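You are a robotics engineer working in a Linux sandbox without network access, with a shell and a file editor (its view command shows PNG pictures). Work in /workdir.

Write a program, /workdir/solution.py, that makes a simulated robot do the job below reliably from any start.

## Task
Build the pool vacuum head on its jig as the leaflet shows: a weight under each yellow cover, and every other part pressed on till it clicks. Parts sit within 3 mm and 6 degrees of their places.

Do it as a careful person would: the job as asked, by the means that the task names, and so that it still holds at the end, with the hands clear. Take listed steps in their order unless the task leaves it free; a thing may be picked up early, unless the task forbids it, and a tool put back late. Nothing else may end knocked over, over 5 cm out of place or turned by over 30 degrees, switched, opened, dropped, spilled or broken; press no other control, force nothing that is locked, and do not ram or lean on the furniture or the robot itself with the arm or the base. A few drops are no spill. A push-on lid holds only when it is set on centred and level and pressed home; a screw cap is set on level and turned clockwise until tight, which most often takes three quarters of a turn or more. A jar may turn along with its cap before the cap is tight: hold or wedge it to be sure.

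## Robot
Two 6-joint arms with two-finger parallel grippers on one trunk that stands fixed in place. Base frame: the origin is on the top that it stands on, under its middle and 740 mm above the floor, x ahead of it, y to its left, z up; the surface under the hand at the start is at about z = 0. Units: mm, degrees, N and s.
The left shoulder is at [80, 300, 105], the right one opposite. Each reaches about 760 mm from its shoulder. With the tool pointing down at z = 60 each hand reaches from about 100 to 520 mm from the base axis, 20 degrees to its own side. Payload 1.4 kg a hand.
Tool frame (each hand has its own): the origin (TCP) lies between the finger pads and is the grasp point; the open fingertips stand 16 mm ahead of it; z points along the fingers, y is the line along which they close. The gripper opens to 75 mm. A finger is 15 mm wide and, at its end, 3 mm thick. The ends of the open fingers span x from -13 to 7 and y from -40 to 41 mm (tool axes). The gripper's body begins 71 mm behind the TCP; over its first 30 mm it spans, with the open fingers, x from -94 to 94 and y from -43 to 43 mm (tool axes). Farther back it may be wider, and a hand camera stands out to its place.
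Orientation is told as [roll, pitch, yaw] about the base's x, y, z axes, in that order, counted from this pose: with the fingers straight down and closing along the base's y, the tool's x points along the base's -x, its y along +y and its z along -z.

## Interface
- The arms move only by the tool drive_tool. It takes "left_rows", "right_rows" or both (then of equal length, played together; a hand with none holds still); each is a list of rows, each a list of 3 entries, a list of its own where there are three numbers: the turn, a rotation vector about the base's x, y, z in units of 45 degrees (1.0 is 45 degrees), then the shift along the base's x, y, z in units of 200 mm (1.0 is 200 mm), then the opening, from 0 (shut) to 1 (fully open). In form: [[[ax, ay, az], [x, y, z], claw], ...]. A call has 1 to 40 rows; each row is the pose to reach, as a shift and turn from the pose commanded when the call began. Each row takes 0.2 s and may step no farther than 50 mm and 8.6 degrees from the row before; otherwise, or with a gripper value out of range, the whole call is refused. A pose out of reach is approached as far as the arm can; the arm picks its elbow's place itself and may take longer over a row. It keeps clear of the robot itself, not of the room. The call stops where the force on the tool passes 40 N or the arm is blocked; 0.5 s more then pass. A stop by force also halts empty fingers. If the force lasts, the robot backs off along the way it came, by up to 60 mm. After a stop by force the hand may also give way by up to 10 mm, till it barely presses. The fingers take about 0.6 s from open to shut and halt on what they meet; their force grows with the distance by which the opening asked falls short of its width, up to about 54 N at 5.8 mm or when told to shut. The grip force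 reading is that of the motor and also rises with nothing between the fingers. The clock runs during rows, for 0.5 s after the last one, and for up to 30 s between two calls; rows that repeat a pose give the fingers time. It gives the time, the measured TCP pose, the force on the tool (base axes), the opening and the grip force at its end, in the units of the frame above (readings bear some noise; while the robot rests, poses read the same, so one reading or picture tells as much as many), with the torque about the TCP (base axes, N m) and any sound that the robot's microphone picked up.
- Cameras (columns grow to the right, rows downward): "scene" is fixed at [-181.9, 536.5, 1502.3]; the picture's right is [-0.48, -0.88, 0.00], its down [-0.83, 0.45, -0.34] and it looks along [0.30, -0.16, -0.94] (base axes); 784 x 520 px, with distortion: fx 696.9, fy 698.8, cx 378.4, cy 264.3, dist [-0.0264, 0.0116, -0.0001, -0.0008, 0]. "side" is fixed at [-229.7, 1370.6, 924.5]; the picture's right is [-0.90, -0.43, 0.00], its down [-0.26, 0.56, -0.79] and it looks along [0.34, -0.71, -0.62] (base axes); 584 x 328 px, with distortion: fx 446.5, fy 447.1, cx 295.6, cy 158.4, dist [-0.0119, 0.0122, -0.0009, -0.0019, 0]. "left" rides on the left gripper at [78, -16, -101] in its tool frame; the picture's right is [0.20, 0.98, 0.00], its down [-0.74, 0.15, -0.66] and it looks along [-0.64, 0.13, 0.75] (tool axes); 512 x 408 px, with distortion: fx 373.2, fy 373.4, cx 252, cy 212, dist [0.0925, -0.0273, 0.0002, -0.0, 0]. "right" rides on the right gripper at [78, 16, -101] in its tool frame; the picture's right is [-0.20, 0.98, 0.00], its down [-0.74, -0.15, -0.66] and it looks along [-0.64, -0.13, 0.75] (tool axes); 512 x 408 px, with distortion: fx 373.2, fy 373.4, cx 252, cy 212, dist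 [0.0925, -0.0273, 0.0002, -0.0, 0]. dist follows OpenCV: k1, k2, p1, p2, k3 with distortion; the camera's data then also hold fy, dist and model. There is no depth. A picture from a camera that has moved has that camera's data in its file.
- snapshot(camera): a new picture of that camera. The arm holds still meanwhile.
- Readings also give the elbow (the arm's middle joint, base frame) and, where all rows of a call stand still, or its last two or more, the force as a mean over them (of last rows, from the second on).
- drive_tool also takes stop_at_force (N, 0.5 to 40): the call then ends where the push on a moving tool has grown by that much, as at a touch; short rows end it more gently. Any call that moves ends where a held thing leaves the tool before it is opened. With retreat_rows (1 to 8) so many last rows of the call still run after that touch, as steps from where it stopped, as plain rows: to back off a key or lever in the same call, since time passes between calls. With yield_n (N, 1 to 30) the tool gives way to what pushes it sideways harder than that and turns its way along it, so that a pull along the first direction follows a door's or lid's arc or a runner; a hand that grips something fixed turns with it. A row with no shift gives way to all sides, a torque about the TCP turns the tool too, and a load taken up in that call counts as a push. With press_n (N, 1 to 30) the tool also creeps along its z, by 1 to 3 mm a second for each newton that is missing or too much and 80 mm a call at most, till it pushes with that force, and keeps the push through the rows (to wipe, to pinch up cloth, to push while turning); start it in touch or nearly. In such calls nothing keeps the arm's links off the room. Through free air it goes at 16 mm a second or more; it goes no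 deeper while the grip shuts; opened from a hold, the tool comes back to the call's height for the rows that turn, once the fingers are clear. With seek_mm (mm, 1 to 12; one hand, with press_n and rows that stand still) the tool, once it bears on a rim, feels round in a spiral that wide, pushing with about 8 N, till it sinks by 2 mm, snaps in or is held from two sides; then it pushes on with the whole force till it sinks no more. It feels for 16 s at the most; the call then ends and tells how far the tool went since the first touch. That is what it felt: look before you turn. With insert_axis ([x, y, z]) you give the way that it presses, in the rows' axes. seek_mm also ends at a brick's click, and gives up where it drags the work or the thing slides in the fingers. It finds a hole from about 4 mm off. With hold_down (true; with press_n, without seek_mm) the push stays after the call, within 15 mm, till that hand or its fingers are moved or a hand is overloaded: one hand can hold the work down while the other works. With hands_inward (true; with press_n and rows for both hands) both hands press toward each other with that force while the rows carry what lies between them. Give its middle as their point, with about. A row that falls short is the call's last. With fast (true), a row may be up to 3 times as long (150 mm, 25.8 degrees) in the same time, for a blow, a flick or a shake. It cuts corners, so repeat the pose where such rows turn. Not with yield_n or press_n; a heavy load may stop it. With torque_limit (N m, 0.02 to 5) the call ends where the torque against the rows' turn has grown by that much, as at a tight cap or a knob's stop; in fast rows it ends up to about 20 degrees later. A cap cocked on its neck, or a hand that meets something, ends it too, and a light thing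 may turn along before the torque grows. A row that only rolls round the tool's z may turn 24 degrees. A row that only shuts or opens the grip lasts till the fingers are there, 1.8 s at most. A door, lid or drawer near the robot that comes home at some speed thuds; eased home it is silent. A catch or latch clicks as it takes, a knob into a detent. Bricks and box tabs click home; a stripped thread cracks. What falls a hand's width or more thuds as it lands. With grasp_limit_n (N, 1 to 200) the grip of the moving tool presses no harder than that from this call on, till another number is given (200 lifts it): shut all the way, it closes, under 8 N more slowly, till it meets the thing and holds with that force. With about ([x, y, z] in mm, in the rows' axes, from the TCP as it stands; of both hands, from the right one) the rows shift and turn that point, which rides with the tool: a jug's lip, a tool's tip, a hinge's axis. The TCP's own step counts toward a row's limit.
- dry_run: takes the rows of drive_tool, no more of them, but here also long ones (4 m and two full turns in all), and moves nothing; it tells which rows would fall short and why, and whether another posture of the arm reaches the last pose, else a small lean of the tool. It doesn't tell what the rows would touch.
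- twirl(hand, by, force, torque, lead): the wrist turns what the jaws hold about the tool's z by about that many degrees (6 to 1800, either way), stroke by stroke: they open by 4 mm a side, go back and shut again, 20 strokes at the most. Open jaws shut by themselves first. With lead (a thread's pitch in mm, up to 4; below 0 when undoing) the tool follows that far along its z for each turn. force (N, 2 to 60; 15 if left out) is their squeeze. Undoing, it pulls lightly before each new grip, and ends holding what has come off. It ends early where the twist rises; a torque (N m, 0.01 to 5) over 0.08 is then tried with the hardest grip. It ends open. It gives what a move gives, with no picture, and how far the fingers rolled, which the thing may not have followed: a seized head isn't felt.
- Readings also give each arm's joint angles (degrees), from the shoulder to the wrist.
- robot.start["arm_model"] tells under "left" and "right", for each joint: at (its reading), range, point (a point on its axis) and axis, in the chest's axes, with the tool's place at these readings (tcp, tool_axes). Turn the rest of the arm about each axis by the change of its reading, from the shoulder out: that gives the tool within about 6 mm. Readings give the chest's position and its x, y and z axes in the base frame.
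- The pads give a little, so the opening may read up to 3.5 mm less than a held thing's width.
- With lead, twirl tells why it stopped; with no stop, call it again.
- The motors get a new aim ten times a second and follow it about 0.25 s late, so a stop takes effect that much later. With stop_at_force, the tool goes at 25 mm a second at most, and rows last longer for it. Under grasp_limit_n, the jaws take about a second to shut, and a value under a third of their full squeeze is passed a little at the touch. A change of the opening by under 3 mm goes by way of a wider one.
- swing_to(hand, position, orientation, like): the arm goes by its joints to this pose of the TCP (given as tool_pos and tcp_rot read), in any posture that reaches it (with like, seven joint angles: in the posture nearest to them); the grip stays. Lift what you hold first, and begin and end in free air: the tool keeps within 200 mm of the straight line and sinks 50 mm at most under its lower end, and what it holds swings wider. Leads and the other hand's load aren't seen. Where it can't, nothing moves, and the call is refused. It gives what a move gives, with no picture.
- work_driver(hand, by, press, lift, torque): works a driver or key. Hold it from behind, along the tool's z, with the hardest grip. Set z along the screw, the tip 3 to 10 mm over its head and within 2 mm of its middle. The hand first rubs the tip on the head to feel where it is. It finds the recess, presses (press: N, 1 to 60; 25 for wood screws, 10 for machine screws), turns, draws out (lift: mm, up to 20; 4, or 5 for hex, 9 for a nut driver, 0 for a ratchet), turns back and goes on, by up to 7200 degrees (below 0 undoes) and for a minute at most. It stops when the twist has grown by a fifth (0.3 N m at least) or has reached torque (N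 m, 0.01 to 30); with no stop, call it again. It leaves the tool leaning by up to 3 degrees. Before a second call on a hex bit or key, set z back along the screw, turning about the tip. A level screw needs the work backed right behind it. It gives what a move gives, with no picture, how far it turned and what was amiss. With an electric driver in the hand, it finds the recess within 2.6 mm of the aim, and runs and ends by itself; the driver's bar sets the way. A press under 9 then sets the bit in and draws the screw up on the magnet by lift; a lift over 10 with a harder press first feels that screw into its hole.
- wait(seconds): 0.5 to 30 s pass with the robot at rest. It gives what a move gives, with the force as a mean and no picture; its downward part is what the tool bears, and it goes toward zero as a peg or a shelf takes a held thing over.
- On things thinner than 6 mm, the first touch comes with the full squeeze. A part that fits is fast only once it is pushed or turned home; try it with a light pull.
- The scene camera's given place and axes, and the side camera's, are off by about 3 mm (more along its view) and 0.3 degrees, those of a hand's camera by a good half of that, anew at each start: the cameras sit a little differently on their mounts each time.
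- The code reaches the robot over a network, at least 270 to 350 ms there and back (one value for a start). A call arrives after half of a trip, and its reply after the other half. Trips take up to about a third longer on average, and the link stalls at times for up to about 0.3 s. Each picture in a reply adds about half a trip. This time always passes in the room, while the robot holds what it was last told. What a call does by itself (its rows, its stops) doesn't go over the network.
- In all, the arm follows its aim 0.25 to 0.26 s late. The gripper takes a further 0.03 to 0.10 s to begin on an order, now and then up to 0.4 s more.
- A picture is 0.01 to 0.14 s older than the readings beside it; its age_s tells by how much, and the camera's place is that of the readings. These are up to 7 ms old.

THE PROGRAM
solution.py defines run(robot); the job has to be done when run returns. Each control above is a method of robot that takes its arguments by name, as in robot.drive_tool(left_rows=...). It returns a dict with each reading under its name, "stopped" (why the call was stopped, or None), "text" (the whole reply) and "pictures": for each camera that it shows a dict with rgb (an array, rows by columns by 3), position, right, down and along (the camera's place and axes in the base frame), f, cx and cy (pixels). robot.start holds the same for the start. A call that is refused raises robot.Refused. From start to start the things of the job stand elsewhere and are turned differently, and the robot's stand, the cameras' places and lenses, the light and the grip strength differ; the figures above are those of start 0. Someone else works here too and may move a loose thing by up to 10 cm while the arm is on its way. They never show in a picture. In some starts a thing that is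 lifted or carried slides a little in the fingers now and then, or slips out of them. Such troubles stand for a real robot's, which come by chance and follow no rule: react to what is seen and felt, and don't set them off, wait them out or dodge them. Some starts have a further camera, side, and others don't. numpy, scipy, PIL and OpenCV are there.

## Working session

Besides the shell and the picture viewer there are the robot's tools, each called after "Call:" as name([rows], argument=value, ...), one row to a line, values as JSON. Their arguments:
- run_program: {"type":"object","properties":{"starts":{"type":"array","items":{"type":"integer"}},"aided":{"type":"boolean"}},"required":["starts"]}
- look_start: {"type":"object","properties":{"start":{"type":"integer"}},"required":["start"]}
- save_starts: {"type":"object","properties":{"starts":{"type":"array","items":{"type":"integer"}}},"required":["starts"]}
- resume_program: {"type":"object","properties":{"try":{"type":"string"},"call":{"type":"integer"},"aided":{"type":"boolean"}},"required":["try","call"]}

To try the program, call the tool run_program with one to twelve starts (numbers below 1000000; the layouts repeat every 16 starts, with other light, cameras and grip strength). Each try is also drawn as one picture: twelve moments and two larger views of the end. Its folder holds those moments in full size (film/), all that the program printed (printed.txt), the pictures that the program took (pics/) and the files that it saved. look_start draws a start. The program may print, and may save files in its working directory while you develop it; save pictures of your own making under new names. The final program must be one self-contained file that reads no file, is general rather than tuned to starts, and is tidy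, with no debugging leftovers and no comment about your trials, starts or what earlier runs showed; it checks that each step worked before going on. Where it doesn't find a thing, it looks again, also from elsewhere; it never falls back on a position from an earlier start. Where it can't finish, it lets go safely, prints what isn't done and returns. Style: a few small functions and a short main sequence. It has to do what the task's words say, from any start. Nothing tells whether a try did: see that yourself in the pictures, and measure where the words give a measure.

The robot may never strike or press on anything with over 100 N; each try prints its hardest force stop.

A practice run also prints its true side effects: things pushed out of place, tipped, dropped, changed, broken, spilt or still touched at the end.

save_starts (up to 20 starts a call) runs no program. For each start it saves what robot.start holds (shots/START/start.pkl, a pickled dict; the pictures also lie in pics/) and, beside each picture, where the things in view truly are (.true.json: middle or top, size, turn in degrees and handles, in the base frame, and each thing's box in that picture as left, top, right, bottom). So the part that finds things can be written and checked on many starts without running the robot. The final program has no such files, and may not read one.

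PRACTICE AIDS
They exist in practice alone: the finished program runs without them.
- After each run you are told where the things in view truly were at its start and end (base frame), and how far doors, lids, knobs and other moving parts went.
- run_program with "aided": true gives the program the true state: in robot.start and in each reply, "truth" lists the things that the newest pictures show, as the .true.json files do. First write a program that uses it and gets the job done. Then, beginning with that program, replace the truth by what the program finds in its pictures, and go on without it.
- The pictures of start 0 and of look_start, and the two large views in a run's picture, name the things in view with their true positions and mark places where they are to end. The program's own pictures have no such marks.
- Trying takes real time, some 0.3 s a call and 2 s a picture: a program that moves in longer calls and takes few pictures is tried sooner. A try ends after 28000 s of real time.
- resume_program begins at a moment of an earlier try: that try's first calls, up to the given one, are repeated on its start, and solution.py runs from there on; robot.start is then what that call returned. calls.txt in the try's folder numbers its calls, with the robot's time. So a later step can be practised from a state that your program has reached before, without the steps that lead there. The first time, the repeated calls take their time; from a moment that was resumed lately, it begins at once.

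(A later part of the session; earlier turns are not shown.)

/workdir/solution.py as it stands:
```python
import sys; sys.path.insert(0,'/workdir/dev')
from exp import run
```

```bash
cd /workdir; ls; wc -l src/*.py; cat merge.sh
```

```text
__pycache__
a.txt
b.txt
dev
e.py
e1.py
e2.py
e3.py
e4.py
e5.py
e6.py
e7.py
e8.py
fv.py
guard2.pkl
lg.py
merge.sh
mont.py
pg.pkl
pics
poses.pkl
poses2.pkl
runs
shots
sol_stub.py
solution.py
src
src_bak1
src_bak2
src_bak3
src_bak4
src_bak5
src_bak6
src_bak7
start0
t.py
t1.py
t10.py
t11.py
t12.py
t13.py
t14.py
t15.py
t16.py
t17.py
t18.py
t19.py
t2.py
t20.py
t21.py
t22.py
t23.py
t24.py
t25.py
t26.py
t27.py
t28.py
t29.py
t3.py
t30.py
t31.py
t32.py
t33.py
t34.py
t35.py
t36.py
t37.py
t38.py
t39.py
t4.py
t40.py
t41.py
t42.py
t43.py
t44.py
t45.py
t46.py
t47.py
t48.py
t5.py
t50.py
t51.py
t52.py
t53.py
t54.py
t55.py
t56.py
t57.py
t58.py
t59.py
t6.py
t60.py
t61.py
t62.py
t63.py
t64.py
t65.py
t66.py
t67.py
t68.py
t69.py
t7.py
t70.py
t8.py
t9.py
v
  199 src/p1.py
  156 src/p2.py
  125 src/p3.py
  188 src/p4.py
  258 src/p5.py
  278 src/p6.py
  426 src/p7.py
 1630 total
cat src/p[1-7].py > solution.py
```

```bash
cd /workdir; cat src/p6.py
```

```text
# ---------------------------------------------------------------- what is known of the bench

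class Bench:
    """The plate and the parts; also where a part was looked for in vain, and tool poses that failed."""

    def __init__(self, camera, plate):
        self.plate = plate
        *boards, self.leaflet = [(shape, find_flat(camera, shape, plate @ shift(*usual, -PLATE_TOP)))
                                 for shape, usual in BESIDE_JIG]
        self.fixtures = [(PLATE, plate), (JIG, plate), *boards]
        self.ground = Relief(self.fixtures)
        self.room = Relief([self.leaflet, (WALL, plate), (ROBOT, ORIGIN)], self.ground)
        self.loose, self.seated, self.ghosts, self.shunned, self.first_picture = [], [], [], [], camera

    def things(self, without=None):
        return [(part.kind.shape, part.pose) for part in self.loose + self.seated if part is not without]

    def relief(self, without=None):
        return Relief(self.things(without), self.room)

    def around(self, X, without=None):
        """The plate, first, and whatever else may show beside something at X."""
        return self.fixtures + [(shape, Y) for shape, Y in self.things(without) if apart(X, Y) < 220]

    def parts(self, kind):
        return [part for part in self.loose if part.kind is kind]

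    def vacant(self):
        """(kind, seat on the plate) of what is still to be fitted, in the leaflet's order."""
        return [(kind, shift(*seat)) for kind in KINDS for seat in kind.seats
                if not any(part.kind is kind and apart(part.pose, self.plate @ shift(*seat)) < 1 for part in self.seated)]

    def missing(self, kind):
        return len(kind.seats) - sum(part.kind is kind for part in self.loose + self.seated)

    def on_plate(self, part):
        return (abs(apply(inv(self.plate) @ part.pose, part.kind.shape.points)[:, :2]) < [88, 178]).all(1).any()

    def astray(self, part):
        """Whether a part cannot stay where it is: on the plate, or a wheel on its side, which may roll away."""
        return self.on_plate(part) or (part.kind is WHEEL and abs(part.pose[2, 1]) > .5)

    def forget_moved(self, camera):
        """Drops the loose parts at whose place the scene camera's picture differs from its last one,
        and the weights in whose pocket it shows the blue plate."""
        for part in self.loose[:]:
            moved = changed(part.picture or camera, camera, part)
            if moved:
                self.loose.remove(part)
            elif moved is not None:
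                part.picture = camera
        for part in self.seated[:]:
            top = apply(part.pose, box(30, 10, (7,)))
            blue = tints(camera.colours(camera.project(top[None])))[1] < -.5
            if part.kind is WEIGHT and blue[0, camera.shows(top)].sum() > 2:
                self.seated.remove(part)

    def take_stock(self, camera, before=None, wanted=None):
        """Adds the likeliest finds in a picture for the parts that are missing. Each vain look tells against a find.
        The cuff has precedence, since its dark bore looks like the handle; a good find of the wanted kind ousts others."""
        camera.blind_to(apply(self.leaflet[1], np.r_[LEAFLET.points, box((0, 180), 424, (0,))]))
        camera.blind_to(box((-300, -55), (-300, 1000), (0,)))
        finds = list(detect(camera, self.plate, self.ground, list(filter(self.missing, KINDS)), before))
        for part, ghost in product(finds, self.ghosts):
            part.likeness -= .13 * (ghost.kind is part.kind and apart(ghost.found, part.pose) < 15)
        for part in sorted(finds, key=lambda part: -part.likeness - .2 * (part.kind is CUFF)):
            if part.kind is wanted and part.likeness > .6:
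                self.loose = [other for other in self.loose if other.kind is wanted or not overlap(camera, part, other)]
            if (part.likeness > part.kind.least and self.missing(part.kind)
                    and not any(overlap(camera, part, other) for other in self.loose + self.seated)):
                self.loose.append(part)

    def free_spots(self, kind, without=None, count=3):
        """Bare places on the table that have room for a part, within easy reach and well apart."""
        bearings, radii = np.arange(-55, 95, 3), np.arange(230, 440, 15)
        places = (BASE @ turn(z=bearings)[:, None] @ shift(radii, 0, -BASE[2, 3])).reshape(-1, 4, 4)
        relief, spots = self.relief(without), []
        room = sum(relief.at(places[:, :3, 3], int(kind.shape.radius) + extra) < 1 for extra in (8, 24, 44))
        merit = room - abs(apart(places, BASE) - 370) / 400 - np.exp(-places[:, 0, 3] / 80)
        for index in np.argsort(-merit):
            if room[index] and all(apart(places[index], spot) > 70 for spot in spots):
                spots.append(shift(*places[index, :3, 3]))
        return spots[:count]

    def resting_poses(self, kind, without=None):
        """Poses in which a part could be put down on the table."""
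        poses = [spot @ shift(z=kind.height(rest)) @ turn(z=yaw) @ rest for spot in self.free_spots(kind, without)
                 for rest, yaws in (*kind.rests[:kind.steady], *kind.rolled) for yaw in yaws]
        return np.reshape(poses, (-1, 4, 4))


# ---------------------------------------------------------------- planning

HOVER = 45     # the hand comes straight down from this height to wherever it takes or leaves a part
REGRASP = 14   # what it costs to put a part down and take it anew
CRAMPED = 60   # and to work where the hand may brush against something
SKEWS = [(0, yaw) for yaw in (0, -13, 13, -26, 26)]  # lean and yaw that the closing jaws take out of a part
WHEEL_SKEWS = list(product((0, -10, -19, -27), (0, -8, 8, -16, 16)))
TUCKED = inverse(shift(360, 300, 220) @ turn(y=-35) @ DOWN)[1:]
LOOKOUTS = np.r_[-140, inverse(shift(460, 300, 220) @ turn(y=-35) @ DOWN)[1:]], np.r_[45, TUCKED]


def tightness(arm, relief, q, widths, tolerance):
    """What it costs that there is little room around the hand in these postures."""
    costs, tight = np.zeros(len(q)), np.arange(len(q))
    for slack, margin, cost in (20, 8, 1.5), (14, 2, 6.5), (8, 0, CRAMPED), (3, -2, np.inf):
        if len(tight):
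            room = arm.clearance(q[tight], np.minimum(widths[tight] + slack, 75), relief, margin)
            tight = tight[room < min(margin, 0) - tolerance]
            costs[tight] = cost
    return costs


def effort(arm, bench, relief, tools, widths, tolerance=0):
    """What it costs to come down to each tool pose with a part of that width; infinite where that cannot be."""
    costs, widths = np.full(tools.shape[:-2], np.inf), np.broadcast_to(widths, tools.shape[:-2])
    able = (tools[..., 2, 2] < -.4) & (abs(tools[..., 2, 1]) < .45) & (widths < 72)
    if able.any():
        q = arm.calibration.joints(tools[able])
        over = raised(q, HOVER)
        fine = (leeway(q) > 3) & (apart(forward(over), shift(z=HOVER) @ forward(q)) < 16)
        able[able.copy()], q, over = fine, q[fine], over[fine]
    if able.any():
        costs[able] = tightness(arm, relief, q, widths[able], tolerance)
        fine = np.isfinite(costs[able])
        able[able.copy()], q, over = fine, q[fine], over[fine]
    if able.any():
        T = tools[able]
        blocked = np.where(arm.clearance(over, np.minimum(widths[able] + 8, 75), relief, .5) < -3, np.inf, 0)
        strain = abs(q[:, 5]) / 100 + np.exp((46 - q[:, 2]) / 7) + 6 * np.exp(-leeway(q) / 10) + 4 * np.exp(-leeway(over) / 4)
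        slant = 4 * np.arccos(-T[:, 2, 2].clip(-1, 1)) + 10 * abs(T[:, 2, 1])
        failed = sum(12 * np.exp(-(norm((T - bad)[:, :2, 3], axis=1) / 20) ** 2 - (angle(T, bad) / 15) ** 2)
                     for bad in bench.shunned)
        costs[able] += blocked + strain + slant + failed
    return costs


def skewed(X, skew, tool):
    """X, turned by a rotation vector about the point that a tool pinches."""
    pivot = shift(*np.moveaxis(tool @ [0, 0, 11, 1], -1, 0)[:3])
    return pivot @ turn(*skew) @ inv(pivot) @ X


def grip_costs(arm, bench, relief, kind, X, skew=(0, 0, 0), coarse=False):
    """The cost and the tool's pose of each grip on a part at X."""
    twins = kind.twins[::3 if coarse and len(kind.twins) > 4 else 1]
    tools = X @ twins[:, None] @ np.array([grip.pose for grip in kind.grips])
    tools = skewed(tools, skew, tools)
    costs = effort(arm, bench, relief, tools, [grip.width + norm(skew) / 2 for grip in kind.grips])
    costs[(tools @ [0, 0, 16, 1])[..., 2] + HOVER - 10 < apply(X, kind.shape.points)[:, 2].max()] = np.inf
    best = costs.argmin(0), np.arange(len(kind.grips))
    return costs[best] + [grip.cost / 2 for grip in kind.grips], tools[best]


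@dataclass
class Move:
    cost: float
    part: Part
    grip: Grip
    tool: np.ndarray
    skew: np.ndarray  # rotation vector by which the closing jaws turn the part
    onward: np.ndarray
    stops: np.ndarray

    @property
    def stop(self):
        """Where the part is put down on the way, or None."""
        return None if self.stops is None else self.stops[self.part.kind.grips.index(self.grip)]

    @property
    def width(self):
        return self.grip.width + norm(self.skew) / 2


def best_pick(arm, bench, part, onward, stops=None):
    """The best way to take a part, given for each grip what it costs from there on and where it stops.
    On its way to the table a part may be taken askew, and a wheel also leaning."""
    moves, relief, rolling = [], bench.relief(part), unit(np.cross([0, 0, 1], part.pose[:3, 1]))[:2]
    rolling *= np.sign(rolling @ (part.pose - BASE)[:2, 3])
    for lean, yaw in [(0, 0)] if stops is None else WHEEL_SKEWS if part.kind is WHEEL else SKEWS:
        skew, extra = np.r_[lean * rolling, yaw], abs(yaw) / 2 + abs(lean) / 2
        if all(move.cost > onward.min() + extra for move in moves) or not moves:
            costs, tools = grip_costs(arm, bench, relief, part.kind, part.pose, skew)
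            g = (costs + onward).argmin()
            moves.append(Move(costs[g] + onward[g] + extra, part, part.kind.grips[g], tools[g], skew, onward, stops))
    return min(moves, key=lambda move: move.cost)


def plan(arm, bench, parts, seat, aside=False):
    """The best first move on the way of one of the parts to a seat; aside, it is one to the table."""
    kind, only = parts[0].kind, parts[0] if len(parts) == 1 else None
    relief = bench.relief(only)
    direct = grip_costs(arm, bench, bench.room if aside else relief, kind, seat)[0]
    direct[[not grip.suits_seat for grip in kind.grips]] = np.inf
    moves = [best_pick(arm, bench, part, direct + (np.inf if aside else 0)) for part in parts]
    if min(move.cost for move in moves) > REGRASP + 4 and len(poses := bench.resting_poses(kind, None if aside else only)):
        resting, onward = np.array([grip_costs(arm, bench, relief, kind, X, coarse=True)[0] for X in poses]), direct
        for _ in range(3):
            via = resting + REGRASP + (resting + onward).min(1, keepdims=True)
            onward = np.minimum(direct, via.min(0))
        moves += [best_pick(arm, bench, part, via.min(0), poses[via.argmin(0)]) for part in parts]
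    return min(moves, key=lambda move: move.cost)


def next_move(arm, bench, kind, seat):
    """Takes stray parts first, from the farthest on, and clears away what keeps the hand from the parts or from their seat."""
    def aside(part):
        return plan(arm, bench, [part], bench.plate @ shift(*part.kind.seats[-1]), aside=True)

    def distance(other):
        return min(apart(other.pose, X) for X in (seat, *[part.pose for part in parts]))

    def cost_without(other):
        bench.loose.remove(other)
        cost = plan(arm, bench, parts, seat).cost
        bench.loose.append(other)
        return cost

    parts = bench.parts(kind)
    for part in sorted(filter(bench.astray, bench.loose), key=lambda part: -apart(part.pose, BASE)):
        move = plan(arm, bench, [part], seat) if part.kind is kind else aside(part)
        if move.cost < (np.inf if bench.on_plate(part) else 2 * CRAMPED):
            return move
    best = plan(arm, bench, parts, seat)
    if best.cost > CRAMPED:
        near = [other for other in sorted(bench.loose, key=distance) if other not in parts and distance(other) < 220]
        eased = {other: cost_without(other) for other in near}
        for other in sorted(eased, key=eased.get):
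            if eased[other] < best.cost - 25 and (move := aside(other)).cost < best.cost:
                return move
    return best


def raised(q, height):
    """The posture with the hand that much higher, as nearly as the joints allow."""
    return within_limits(inverse(shift(z=height) @ forward(q)), np.minimum(q[..., 2], 42)) if height else q


def travel(arm, bench, goal):
    """Goes to a posture by the shortest way that passes well clear of everything."""
    start, relief, best = arm.joints, bench.relief(), (np.inf, None, None)
    opening = arm.gap if arm.held else arm.opening
    ends = [[raised(q, height) for height in (0, 45, 100, 170)] for q in (start, goal)]
    ways = [[start, a, b, goal] for a, b in product(*ends)]
    ways += [[start, a, np.r_[a[0], bent], np.r_[b[0], bent], b, goal]
             for a, b in product(*ends) for bent in (a[1:], b[1:], TUCKED)]
    for way in sorted(ways, key=lambda way: len(between(way, 1.5))):
        q = between(way, 1.5)
        if len(q) > best[0]:
            break
        near, wide = (arm.clearance(q, opening, relief, margin) for margin in (.5, 22))
        cost = len(q) + 15 * np.clip(1 - wide / 22, 0, 1).sum() + 300 * (near < 0).sum()
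        if cost < best[0]:
            best = cost, way, near
    _, way, near = best
    if near.min() < min(-3, near[0] - 3):
        raise Setback('no free way')
    arm.follow(way[1:])


def viewpoint(arm, bench, target, distance):
    """A posture from which the hand camera looks down steeply on a point, from about this distance; or None."""
    azimuth = np.degrees(np.arctan2(*(target - BASE[:3, 3])[1::-1]))
    choices = product(range(-60, 31, 10), range(-40, 41, 10), range(-110, 111, 20), (1, 1.2, 1.5, 1.9))
    pitch, roll, spin, farther = np.array(list(choices)).T
    turns = turn(z=azimuth) @ turn(y=pitch) @ turn(x=roll) @ turn(z=spin) @ DOWN
    cameras = turns @ MOUNT
    lines = cameras[:, :3, :3] @ unit(np.array([0, -.2, 1]))
    q = arm.calibration.joints(shift(*(target - distance * farther[:, None] * lines - cameras[:, :3, 3]).T) @ turns)
    costs = abs(lines[:, 2] + .87) + farther / 4 + np.exp((28 - q[:, 2]) / 10) + abs(roll) / 400 + abs(spin) / 2000
    able, relief = np.flatnonzero(leeway(q) > 5), bench.relief()
    able = able[arm.clearance(q[able], 75, relief, 14) > 15]
    if not len(able):
        return None
    costs[able] += .3 * (arm.clearance(q[able], 75, relief, 50) < 0)
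    return q[able[costs[able].argmin()]]
```

```bash
cd /workdir; cat src/p7.py
```

```text
# ---------------------------------------------------------------- looking

# x, y, z from the plate's middle, yaw, pitch, roll
PLATE_VIEWS = ((0, -20, 110, 0, 3, 0), (-20, 100, 100, 75, 10, 0), (0, -60, 90, 60, 10, -5), (20, -60, 120, -10, -12, 10),
               (5, -110, 100, -70, 20, 5), (-10, 20, 100, -75, 22, -4), (0, 130, 100, -50, 15, 0), (10, 60, 80, 20, 10, -12))


def belief_along(frame, X, *spreads):
    """A belief about X whose spreads are given along the axes of another frame."""
    axes = np.kron(np.eye(2), frame[:3, :3].T @ X[:3, :3])
    return axes.T @ belief(*spreads) @ axes


def find_bench(arm):
    """Lifts the arm out of the scene camera's way, and finds the plate and what lies around it."""
    arm.follow([np.r_[arm.joints[0], TUCKED]])
    for lookout in LOOKOUTS * 2:
        arm.follow([lookout])
        camera = arm.look_from('scene')
        plate = find_plate(camera, shift(300, 350, PLATE_TOP), 210)
        plate, score = fit(camera, PLATE, plate, belief(10, 10, .1, .1, .1, 3), [(JIG, plate)], (5, 3, 2))
        if score > .3:
            bench = Bench(camera, plate)
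            bench.take_stock(camera, bench.first_picture)
            return bench
    raise Setback('the base plate was not found')


def sight_camera(arm, bench):
    """The hand camera's true pose, from a picture of the plate."""
    camera = arm.look()
    for _, finger, _ in fingers(75).solids:
        camera.blind_to(apply(arm.tool, finger.points))
    seen = find_plate(camera, bench.plate, 45)
    seen, score = fit(camera, PLATE, seen, belief(20, 20, 8, 3, 3, 5), [(JIG, seen), *bench.things()], (20, *FROM_AFAR))
    if score <= .45:
        raise Setback('the plate is not seen well')
    return bench.plate @ inv(seen) @ camera.pose


def calibrate(arm, bench):
    """Learns from views of the plate where the hand truly is."""
    sights = []
    for x, y, z, yaw, pitch, roll in PLATE_VIEWS:
        q = arm.calibration.joints(shift(*bench.plate[:3, 3] + [x, y, z]) @ turn(z=yaw) @ turn(y=pitch) @ turn(x=roll) @ DOWN)
        if leeway(q) < 2 or arm.clearance(q, 75, bench.relief(), 22) < 15:
            continue
        with suppress(Setback):
            travel(arm, bench, q)
            camera = sight_camera(arm, bench)
            sights.append((arm.joints, camera))
            arm.calibration = Calibration.solve(sights)
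    if len(sights) < 3:
        raise Setback('too few clear views of the plate')


def measure(arm, bench, part):
    """Corrects a loose part's pose by the hand camera: finely if that has seen it there, else by a search."""
    camera, kind = arm.look(), part.kind

    def best_fit(guesses, *spreads):
        fits = [fit(camera, kind.shape, X, belief_along(ORIGIN, X, *spreads), bench.around(X, part), FROM_AFAR)
                for X in guesses]
        return max(fits, key=lambda found: found[1] - apart(found[0], part.pose) / 200)

    X, score = part.pose, 0
    if part.measured:
        across = (0, 0), (-4, 0), (4, 0), (0, -4), (0, 4)
        X, score = best_fit([shift(*camera.pose[:3, :2] @ step) @ part.pose for step in across], 1.2, 1.2, 1.2, 1.5, 1.5, 2)
    if score < .55:
        finds = search(camera, kind, part.pose[:3, 3], 18 + kind.shape.radius / 2, bench.ground)[:3]
        guesses, rolls = [part.pose] + [Y for _, Y in finds], (0, -35, 35) if kind is HANDLE else (0,)
        found = best_fit([Y @ turn(z=roll) for Y in guesses for roll in rolls], 10, 10, 3, 4, 4, 10)
        if found[1] > score + .1:
            X, score = found
    if score < (.3 if kind is HANDLE and X[2, 2] < .9 else .33 if part.measured else .43):
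        bench.loose.remove(part)
        bench.ghosts += [part] * (part.found is not None)
        raise Setback(f'the {kind.name} is not where it was seen')
    part.pose, part.measured = kind.twin(X, part.pose), True


def face(arm, bench, target, distance):
    """Points the hand camera at a place, if it can."""
    q = viewpoint(arm, bench, target, distance)
    if q is not None:
        arm.opening = 75
        travel(arm, bench, q)
    return q is not None


def inspect(arm, bench, part):
    """Has a close look at a part, unless it had one; tells whether it did."""
    if not part.measured and face(arm, bench, part.pose[:3, 3], 150 + 1.7 * part.kind.shape.radius):
        measure(arm, bench, part)
        return True
    return False


def sweep(arm, bench, kind):
    """Goes over the bench with the hand camera till a close look shows a part of this kind."""
    for azimuth, radius in product((60, 35, 10, -15, -40, -65, 85), (260, 400, 560)):
        with suppress(Setback):
            if face(arm, bench, apply(BASE @ turn(z=azimuth), [radius, 0, -90]), 320):
                bench.take_stock(arm.look(), wanted=kind)
            if any(inspect(arm, bench, part) for part in bench.parts(kind)):
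                return
    bench.ghosts.clear()


def survey(arm, bench):
    """Brings the bench up to date, looking from elsewhere as long as parts are missing."""
    travel(arm, bench, LOOKOUTS[0])
    camera = arm.look_from('scene')
    bench.forget_moved(camera)
    bench.take_stock(camera, bench.first_picture)
    if any(map(bench.missing, KINDS)):
        travel(arm, bench, LOOKOUTS[1])
        bench.take_stock(arm.look_from('scene'))
    kind, _ = bench.vacant()[0]
    if not bench.parts(kind):
        sweep(arm, bench, kind)
    for part in bench.loose:
        if part.kind is HANDLE or bench.on_plate(part):
            inspect(arm, bench, part)


def choose(arm, bench, kind, seat):
    """The next move. Before it takes a roundabout way or gives up, it has a close look at the parts in question."""
    while bench.parts(kind):
        move = next_move(arm, bench, kind, seat)
        if move.cost < np.inf and bench.astray(move.part):
            return move
        hindered = move.cost > CRAMPED or move.part.kind is not kind
        doubtful = [move.part, *bench.parts(kind)] if hindered else [] if move.stop is None else [move.part]
        if not any(inspect(arm, bench, part) for part in doubtful):
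            if move.cost < np.inf:
                return move
            for part in doubtful:
                part.measured = False
            raise Setback(f'no way to take a {kind.name} to its seat')
    raise Setback(f'no {kind.name} found')


def sight_held(arm, bench, camera):
    """Corrects the held part's pose, as it may have slid in the fingers; tells whether it is seen well."""
    held, tool = arm.held, arm.tool
    shape, scenery = held.kind.shape, bench.around(tool)

    def fit_slid(x, z, swing):
        X = tool @ shift(x, 0, z + 11) @ turn(y=swing) @ shift(z=-11) @ held.pose
        return fit(camera, shape, X, belief_along(tool, X, 5, 1.2, 5, 2.5, 8, 2.5), scenery, FROM_AFAR)

    X = tool @ held.pose
    X, score = fit(camera, shape, X, belief_along(tool, X, .7, .7, .5, .7, .5, .7), scenery, (5, 3, 2))
    slides = product((0, -9, 9), (0, -7, 7), (0, -16, 16)) if score < .5 else [(0, 0, 0)]
    slid = max((fit_slid(*slide) for slide in slides), key=lambda found: found[1])
    if slid[1] > score + .08:
        X, score = slid
    if score > .3:
        held.pose = inv(tool) @ X
    return score > .3


def sight_plate(bench, camera, kind, X):
    """The plate's pose in a picture that also shows a part at X, and how well it fits."""
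    return fit(camera, PLATE, bench.plate, belief(4, 4, 3, 1, 1, 1.5), [(kind.shape, X), *bench.around(X)[1:]], FROM_AFAR)


def seen_seated(arm, bench, part, seat):
    """Whether the hand camera shows a part in its seat."""
    camera = arm.look()
    X, score = fit(camera, part.kind.shape, part.pose, belief(4, 4, 3, 4, 4, 4), bench.around(part.pose, part))
    seat = sight_plate(bench, camera, part.kind, X)[0] @ seat
    return score > .3 and apart(X, seat) < 2.6 and angle(part.kind.twin(X, seat), seat) < (6 if part.kind.clicks else 3.5)


def review(arm, bench):
    """If fewer catches clicked than parts are fitted, those that two looks show out of their seats count as loose."""
    fitted = [part for part in bench.seated if part.kind.clicks]
    for part in fitted if arm.catches < len(fitted) else []:
        if all(face(arm, bench, part.pose[:3, 3], distance) and not seen_seated(arm, bench, part, inv(bench.plate) @ part.pose)
               for distance in (170, 220)):
            bench.seated.remove(part)
            bench.loose.append(part)
    arm.catches = sum(part.kind.clicks for part in bench.seated)


def sight_seat(arm, bench):
    """Finds the held part and the plate in one picture; corrects the one's pose and gives the other's."""
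    camera = arm.look()
    seen = sight_held(arm, bench, camera)
    plate, score = sight_plate(bench, camera, arm.held.kind, arm.tool @ arm.held.pose)
    if not seen or score < .3:
        raise Setback(f'the {arm.held.kind.name} or its seat is not seen well')
    return plate


# ---------------------------------------------------------------- handling

def hover(arm, bench, tool):
    arm.purpose = [tool]
    travel(arm, bench, raised(arm.calibration.joints(tool), HOVER))


def widest_opening(arm, relief, tool, width):
    q, openings = arm.calibration.joints(tool), np.minimum(width + np.array([24, 16, 8, 5]), 75)
    free = (opening for margin in (2, 0) for opening in openings[:3] if arm.clearance(q, opening, relief, margin) > 0)
    return next(free, openings[3])


def prepare(arm, bench, move):
    """Plans a move anew for the part as it is known now, and sets the opening. Near the arm's base, the drive has to agree."""
    for _ in range(20):
        move = best_pick(arm, bench, move.part, move.onward, move.stops)
        if move.cost == np.inf:
            break
        arm.opening = widest_opening(arm, bench.relief(move.part), move.tool, move.width)
        q = arm.calibration.joints(move.tool)
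        if apart(move.tool, BASE) > 210 or arm.allowed([raised(q, 150), raised(q, HOVER), q]):
            return move
        bench.shunned.append(move.tool)
    raise Setback(f'the {move.part.kind.name} cannot be taken as it lies')


def close_in(arm, bench, move):
    """Brings the fingertips just over a part and looks, till it is where it was thought to be; gives the final move."""
    part, planned_for = move.part, None
    for attempt in range(4):
        if planned_for is None:
            move, planned_for = prepare(arm, bench, move), part.pose
            hover(arm, bench, move.tool)
            over = shift(z=apply(part.pose, part.kind.shape.points)[:, 2].max() + 8 - apply(move.tool, [0, 0, 16])[2])
        arm.settle(over @ move.tool, 1)
        before = part.pose
        measure(arm, bench, part)
        move.tool = part.pose @ inv(before) @ move.tool
        if not arm.reaches(move.tool) or apart(planned_for, part.pose) > 15 or angle(planned_for, part.pose) > 20:
            planned_for = None
        elif apart(before, part.pose) < 4 + 2 * attempt:
            arm.settle(over @ move.tool, 1)
            return move
    raise Setback(f'the {part.kind.name} lies otherwise than it seemed')


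def pick(arm, bench, move):
    """Takes a part after two looks at it, and gives the move as it turned out."""
    part, name = move.part, move.part.kind.name
    move = prepare(arm, bench, move)
    if (move.tool @ MOUNT)[2, 2] < -.53:
        hover(arm, bench, move.tool)
        measure(arm, bench, part)
    else:
        inspect(arm, bench, part)
    move = close_in(arm, bench, move)
    if norm(arm.settle(move.tool)) > 4:
        raise Setback(f'the fingers do not get down beside the {name}')
    arm.set_jaws(*np.arange(arm.opening - 4, move.grip.width - 4, -4), 0)
    bench.loose.remove(part)
    if not move.grip.width - 5 < arm.gap < move.width + 4:
        raise Setback(f'the fingers missed the {name}')
    pose = inv(arm.tool) @ skewed(part.pose, move.skew, arm.tool)
    arm.held, arm.held_width = Part(part.kind, shift(y=(inv(move.grip.pose) - pose)[1, 3]) @ pose), arm.gap
    arm.move(shift(z=HOVER) @ arm.tool)
    return move


def landing(arm, bench, poses, steadiness=0):
    """The best tool pose that brings the held part to one of these poses; steadiness favours the present turn."""
    twins = arm.held.kind.twins[::3 if len(poses) > 1 and len(arm.held.kind.twins) > 4 else 1]
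    tools = (np.reshape(poses, (-1, 1, 4, 4)) @ twins @ inv(arm.held.pose)).reshape(-1, 4, 4)
    relief = bench.relief()
    roomy, brushing = (effort(arm, bench, relief, tools, min(arm.gap, 70), tolerance) for tolerance in (0, 3))
    costs = np.minimum(roomy, brushing + 15) + steadiness * angle(tools, arm.tool)
    if not np.isfinite(costs).any():
        raise Setback(f'the {arm.held.kind.name} cannot be placed as it is held')
    return tools[costs.argmin()]


def lower(arm, goal, height, lag):
    """Goes down from a height over the goal till a click, or till the hand stays this far behind; gives the height aimed at."""
    while not arm.clicked and height > -12:
        height -= 1.5
        miss = arm.move(shift(z=height) @ goal)
        if -miss[2] > lag:
            break
        if height > arm.held.kind.entry:
            arm.lead += np.clip(.7 * miss, -1, 1) * [1, 1, .5]
    return height


def wiggle(arm):
    """Feels round in a small spiral, so that a part that bears on a rim slips in."""
    arm.play([shift(k / 9 * np.cos(k), k / 9 * np.sin(k)) @ arm.command for k in range(1, 23)] + [arm.command])


def let_go(arm, bench):
    """Opens gently and rises; gives the part that was left."""
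    part, arm.held = Part(arm.held.kind, arm.tool @ arm.held.pose), None
    arm.set_jaws(arm.gap - 1, arm.gap + 3, widest_opening(arm, bench.relief(), arm.tool, arm.gap + 2))
    arm.move(shift(z=HOVER) @ arm.tool)
    return part


def put_down(arm, bench, poses):
    hover(arm, bench, landing(arm, bench, poses))
    sight_held(arm, bench, arm.look())
    goal = landing(arm, bench, poses, .1)
    if angle(goal, arm.tool) > 10 or apart(goal, arm.tool) > HOVER + 20:
        hover(arm, bench, goal)
    arm.settle(shift(z=7) @ goal, 1)
    arm.clicked = False
    arm.move(shift(z=lower(arm, goal, 7, 1.8) + 1.5) @ goal)
    bench.loose.append(let_go(arm, bench))


def line_up(arm, bench, seat):
    """Brings the held part just over its seat till two looks agree; gives the tool pose that seats it."""
    plate = sight_seat(arm, bench)
    goal = plate @ inv(bench.plate) @ landing(arm, bench, [bench.plate @ seat], .1)
    if angle(goal, arm.tool) > 10:
        hover(arm, bench, goal)
    for _ in range(4):
        arm.settle(shift(z=arm.held.kind.entry + 7) @ goal, 1)
        goals = sight_seat(arm, bench) @ seat @ arm.held.kind.twins @ inv(arm.held.pose)
        before, goal = goal, goals[angle(goals, goal).argmin()]
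        if norm((goal - before)[:2, 3]) < 1.5 and angle(goal, before) < 2.5:
            break
    return goal


def press_home(arm, goal):
    """Lowers the held part into its seat, rim by rim; tells whether it clicked or, if it has no catch, sank."""
    kind = arm.held.kind
    arm.clicked, height = False, kind.entry + 7
    for _ in range(3):
        height = lower(arm, goal, height, 2.8 if kind.clicks else 2)
        if not arm.clicked:
            wiggle(arm)
        *off, proud = (arm.tool - goal)[:3, 3]
        if arm.clicked or proud < 9 or proud > height + 2:
            break
    if not kind.clicks:
        return proud < 2.6 and norm(off) < 3
    lower(arm, goal, height, 7 if proud < 9 else 4)
    return arm.clicked


def insert(arm, bench, seat):
    kind = arm.held.kind
    hover(arm, bench, landing(arm, bench, [bench.plate @ seat]))
    for _ in range(3):
        goal = line_up(arm, bench, seat)
        if press_home(arm, goal):
            arm.move(shift(z=-2 if kind.clicks else 0) @ arm.tool)
            part = let_go(arm, bench)
            if not (arm.clicked if kind.clicks else seen_seated(arm, bench, part, seat)):
                bench.loose.append(part)
                raise Setback(f'the {kind.name} does not sit in its seat')
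            bench.seated.append(Part(kind, bench.plate @ seat))
            return
        arm.move(shift(z=kind.entry + 15) @ goal)
    raise Setback(f'the {kind.name} does not go home')


def recover(arm, bench):
    """Lifts the hand, and puts down what it holds: steadily if it can, else as it hangs."""
    bench.shunned += arm.purpose
    with suppress(Setback):
        if not arm.held and not arm.opening:
            arm.set_jaws(arm.gap + 10)
        arm.move(shift(z=HOVER) @ arm.tool)
    with suppress(Setback):
        if arm.held:
            put_down(arm, bench, bench.resting_poses(arm.held.kind))
    with suppress(Setback):
        if arm.held:
            kind, hanging = arm.held.kind, DOWN @ shift(*-arm.held.pose[:3, 3]) @ arm.held.pose
            put_down(arm, bench, [spot @ shift(z=kind.height(hanging) + 8) @ hanging for spot in bench.free_spots(kind)])


# ---------------------------------------------------------------- the job

def advance(arm, bench):
    """One move: a part to the next seat, or to the table on its way there."""
    if arm.held:
        raise Setback(f'the {arm.held.kind.name} is still in the hand')
    arm.purpose = []
    survey(arm, bench)
    kind, seat = bench.vacant()[0]
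    move = pick(arm, bench, choose(arm, bench, kind, bench.plate @ seat))
    if move.stop is None:
        insert(arm, bench, seat)
        review(arm, bench)
    else:
        put_down(arm, bench, [move.stop])


def assemble(arm, bench):
    """Goes on till all seats are filled, or thirty moves in a row have filled none."""
    best = idle = 0
    while bench.vacant() and idle < 30:
        try:
            advance(arm, bench)
        except Setback as why:
            print(f'Trying again: {why}.')
            recover(arm, bench)
        best, idle = (len(bench.seated), 0) if len(bench.seated) > best else (best, idle + 1)


def run(robot):
    arm = Arm(robot)
    try:
        bench = find_bench(arm)
        calibrate(arm, bench)
    except Setback as why:
        print(f'Nothing is built: {why}.')
        return
    assemble(arm, bench)
    with suppress(Setback):
        travel(arm, bench, LOOKOUTS[0])
    left = Counter(kind.name for kind, _ in bench.vacant())
    undone = ', '.join(f'{count} x {name}' for name, count in left.items())
    print(f'Not fitted: {undone}.' if undone else 'The vacuum head is built.')
```

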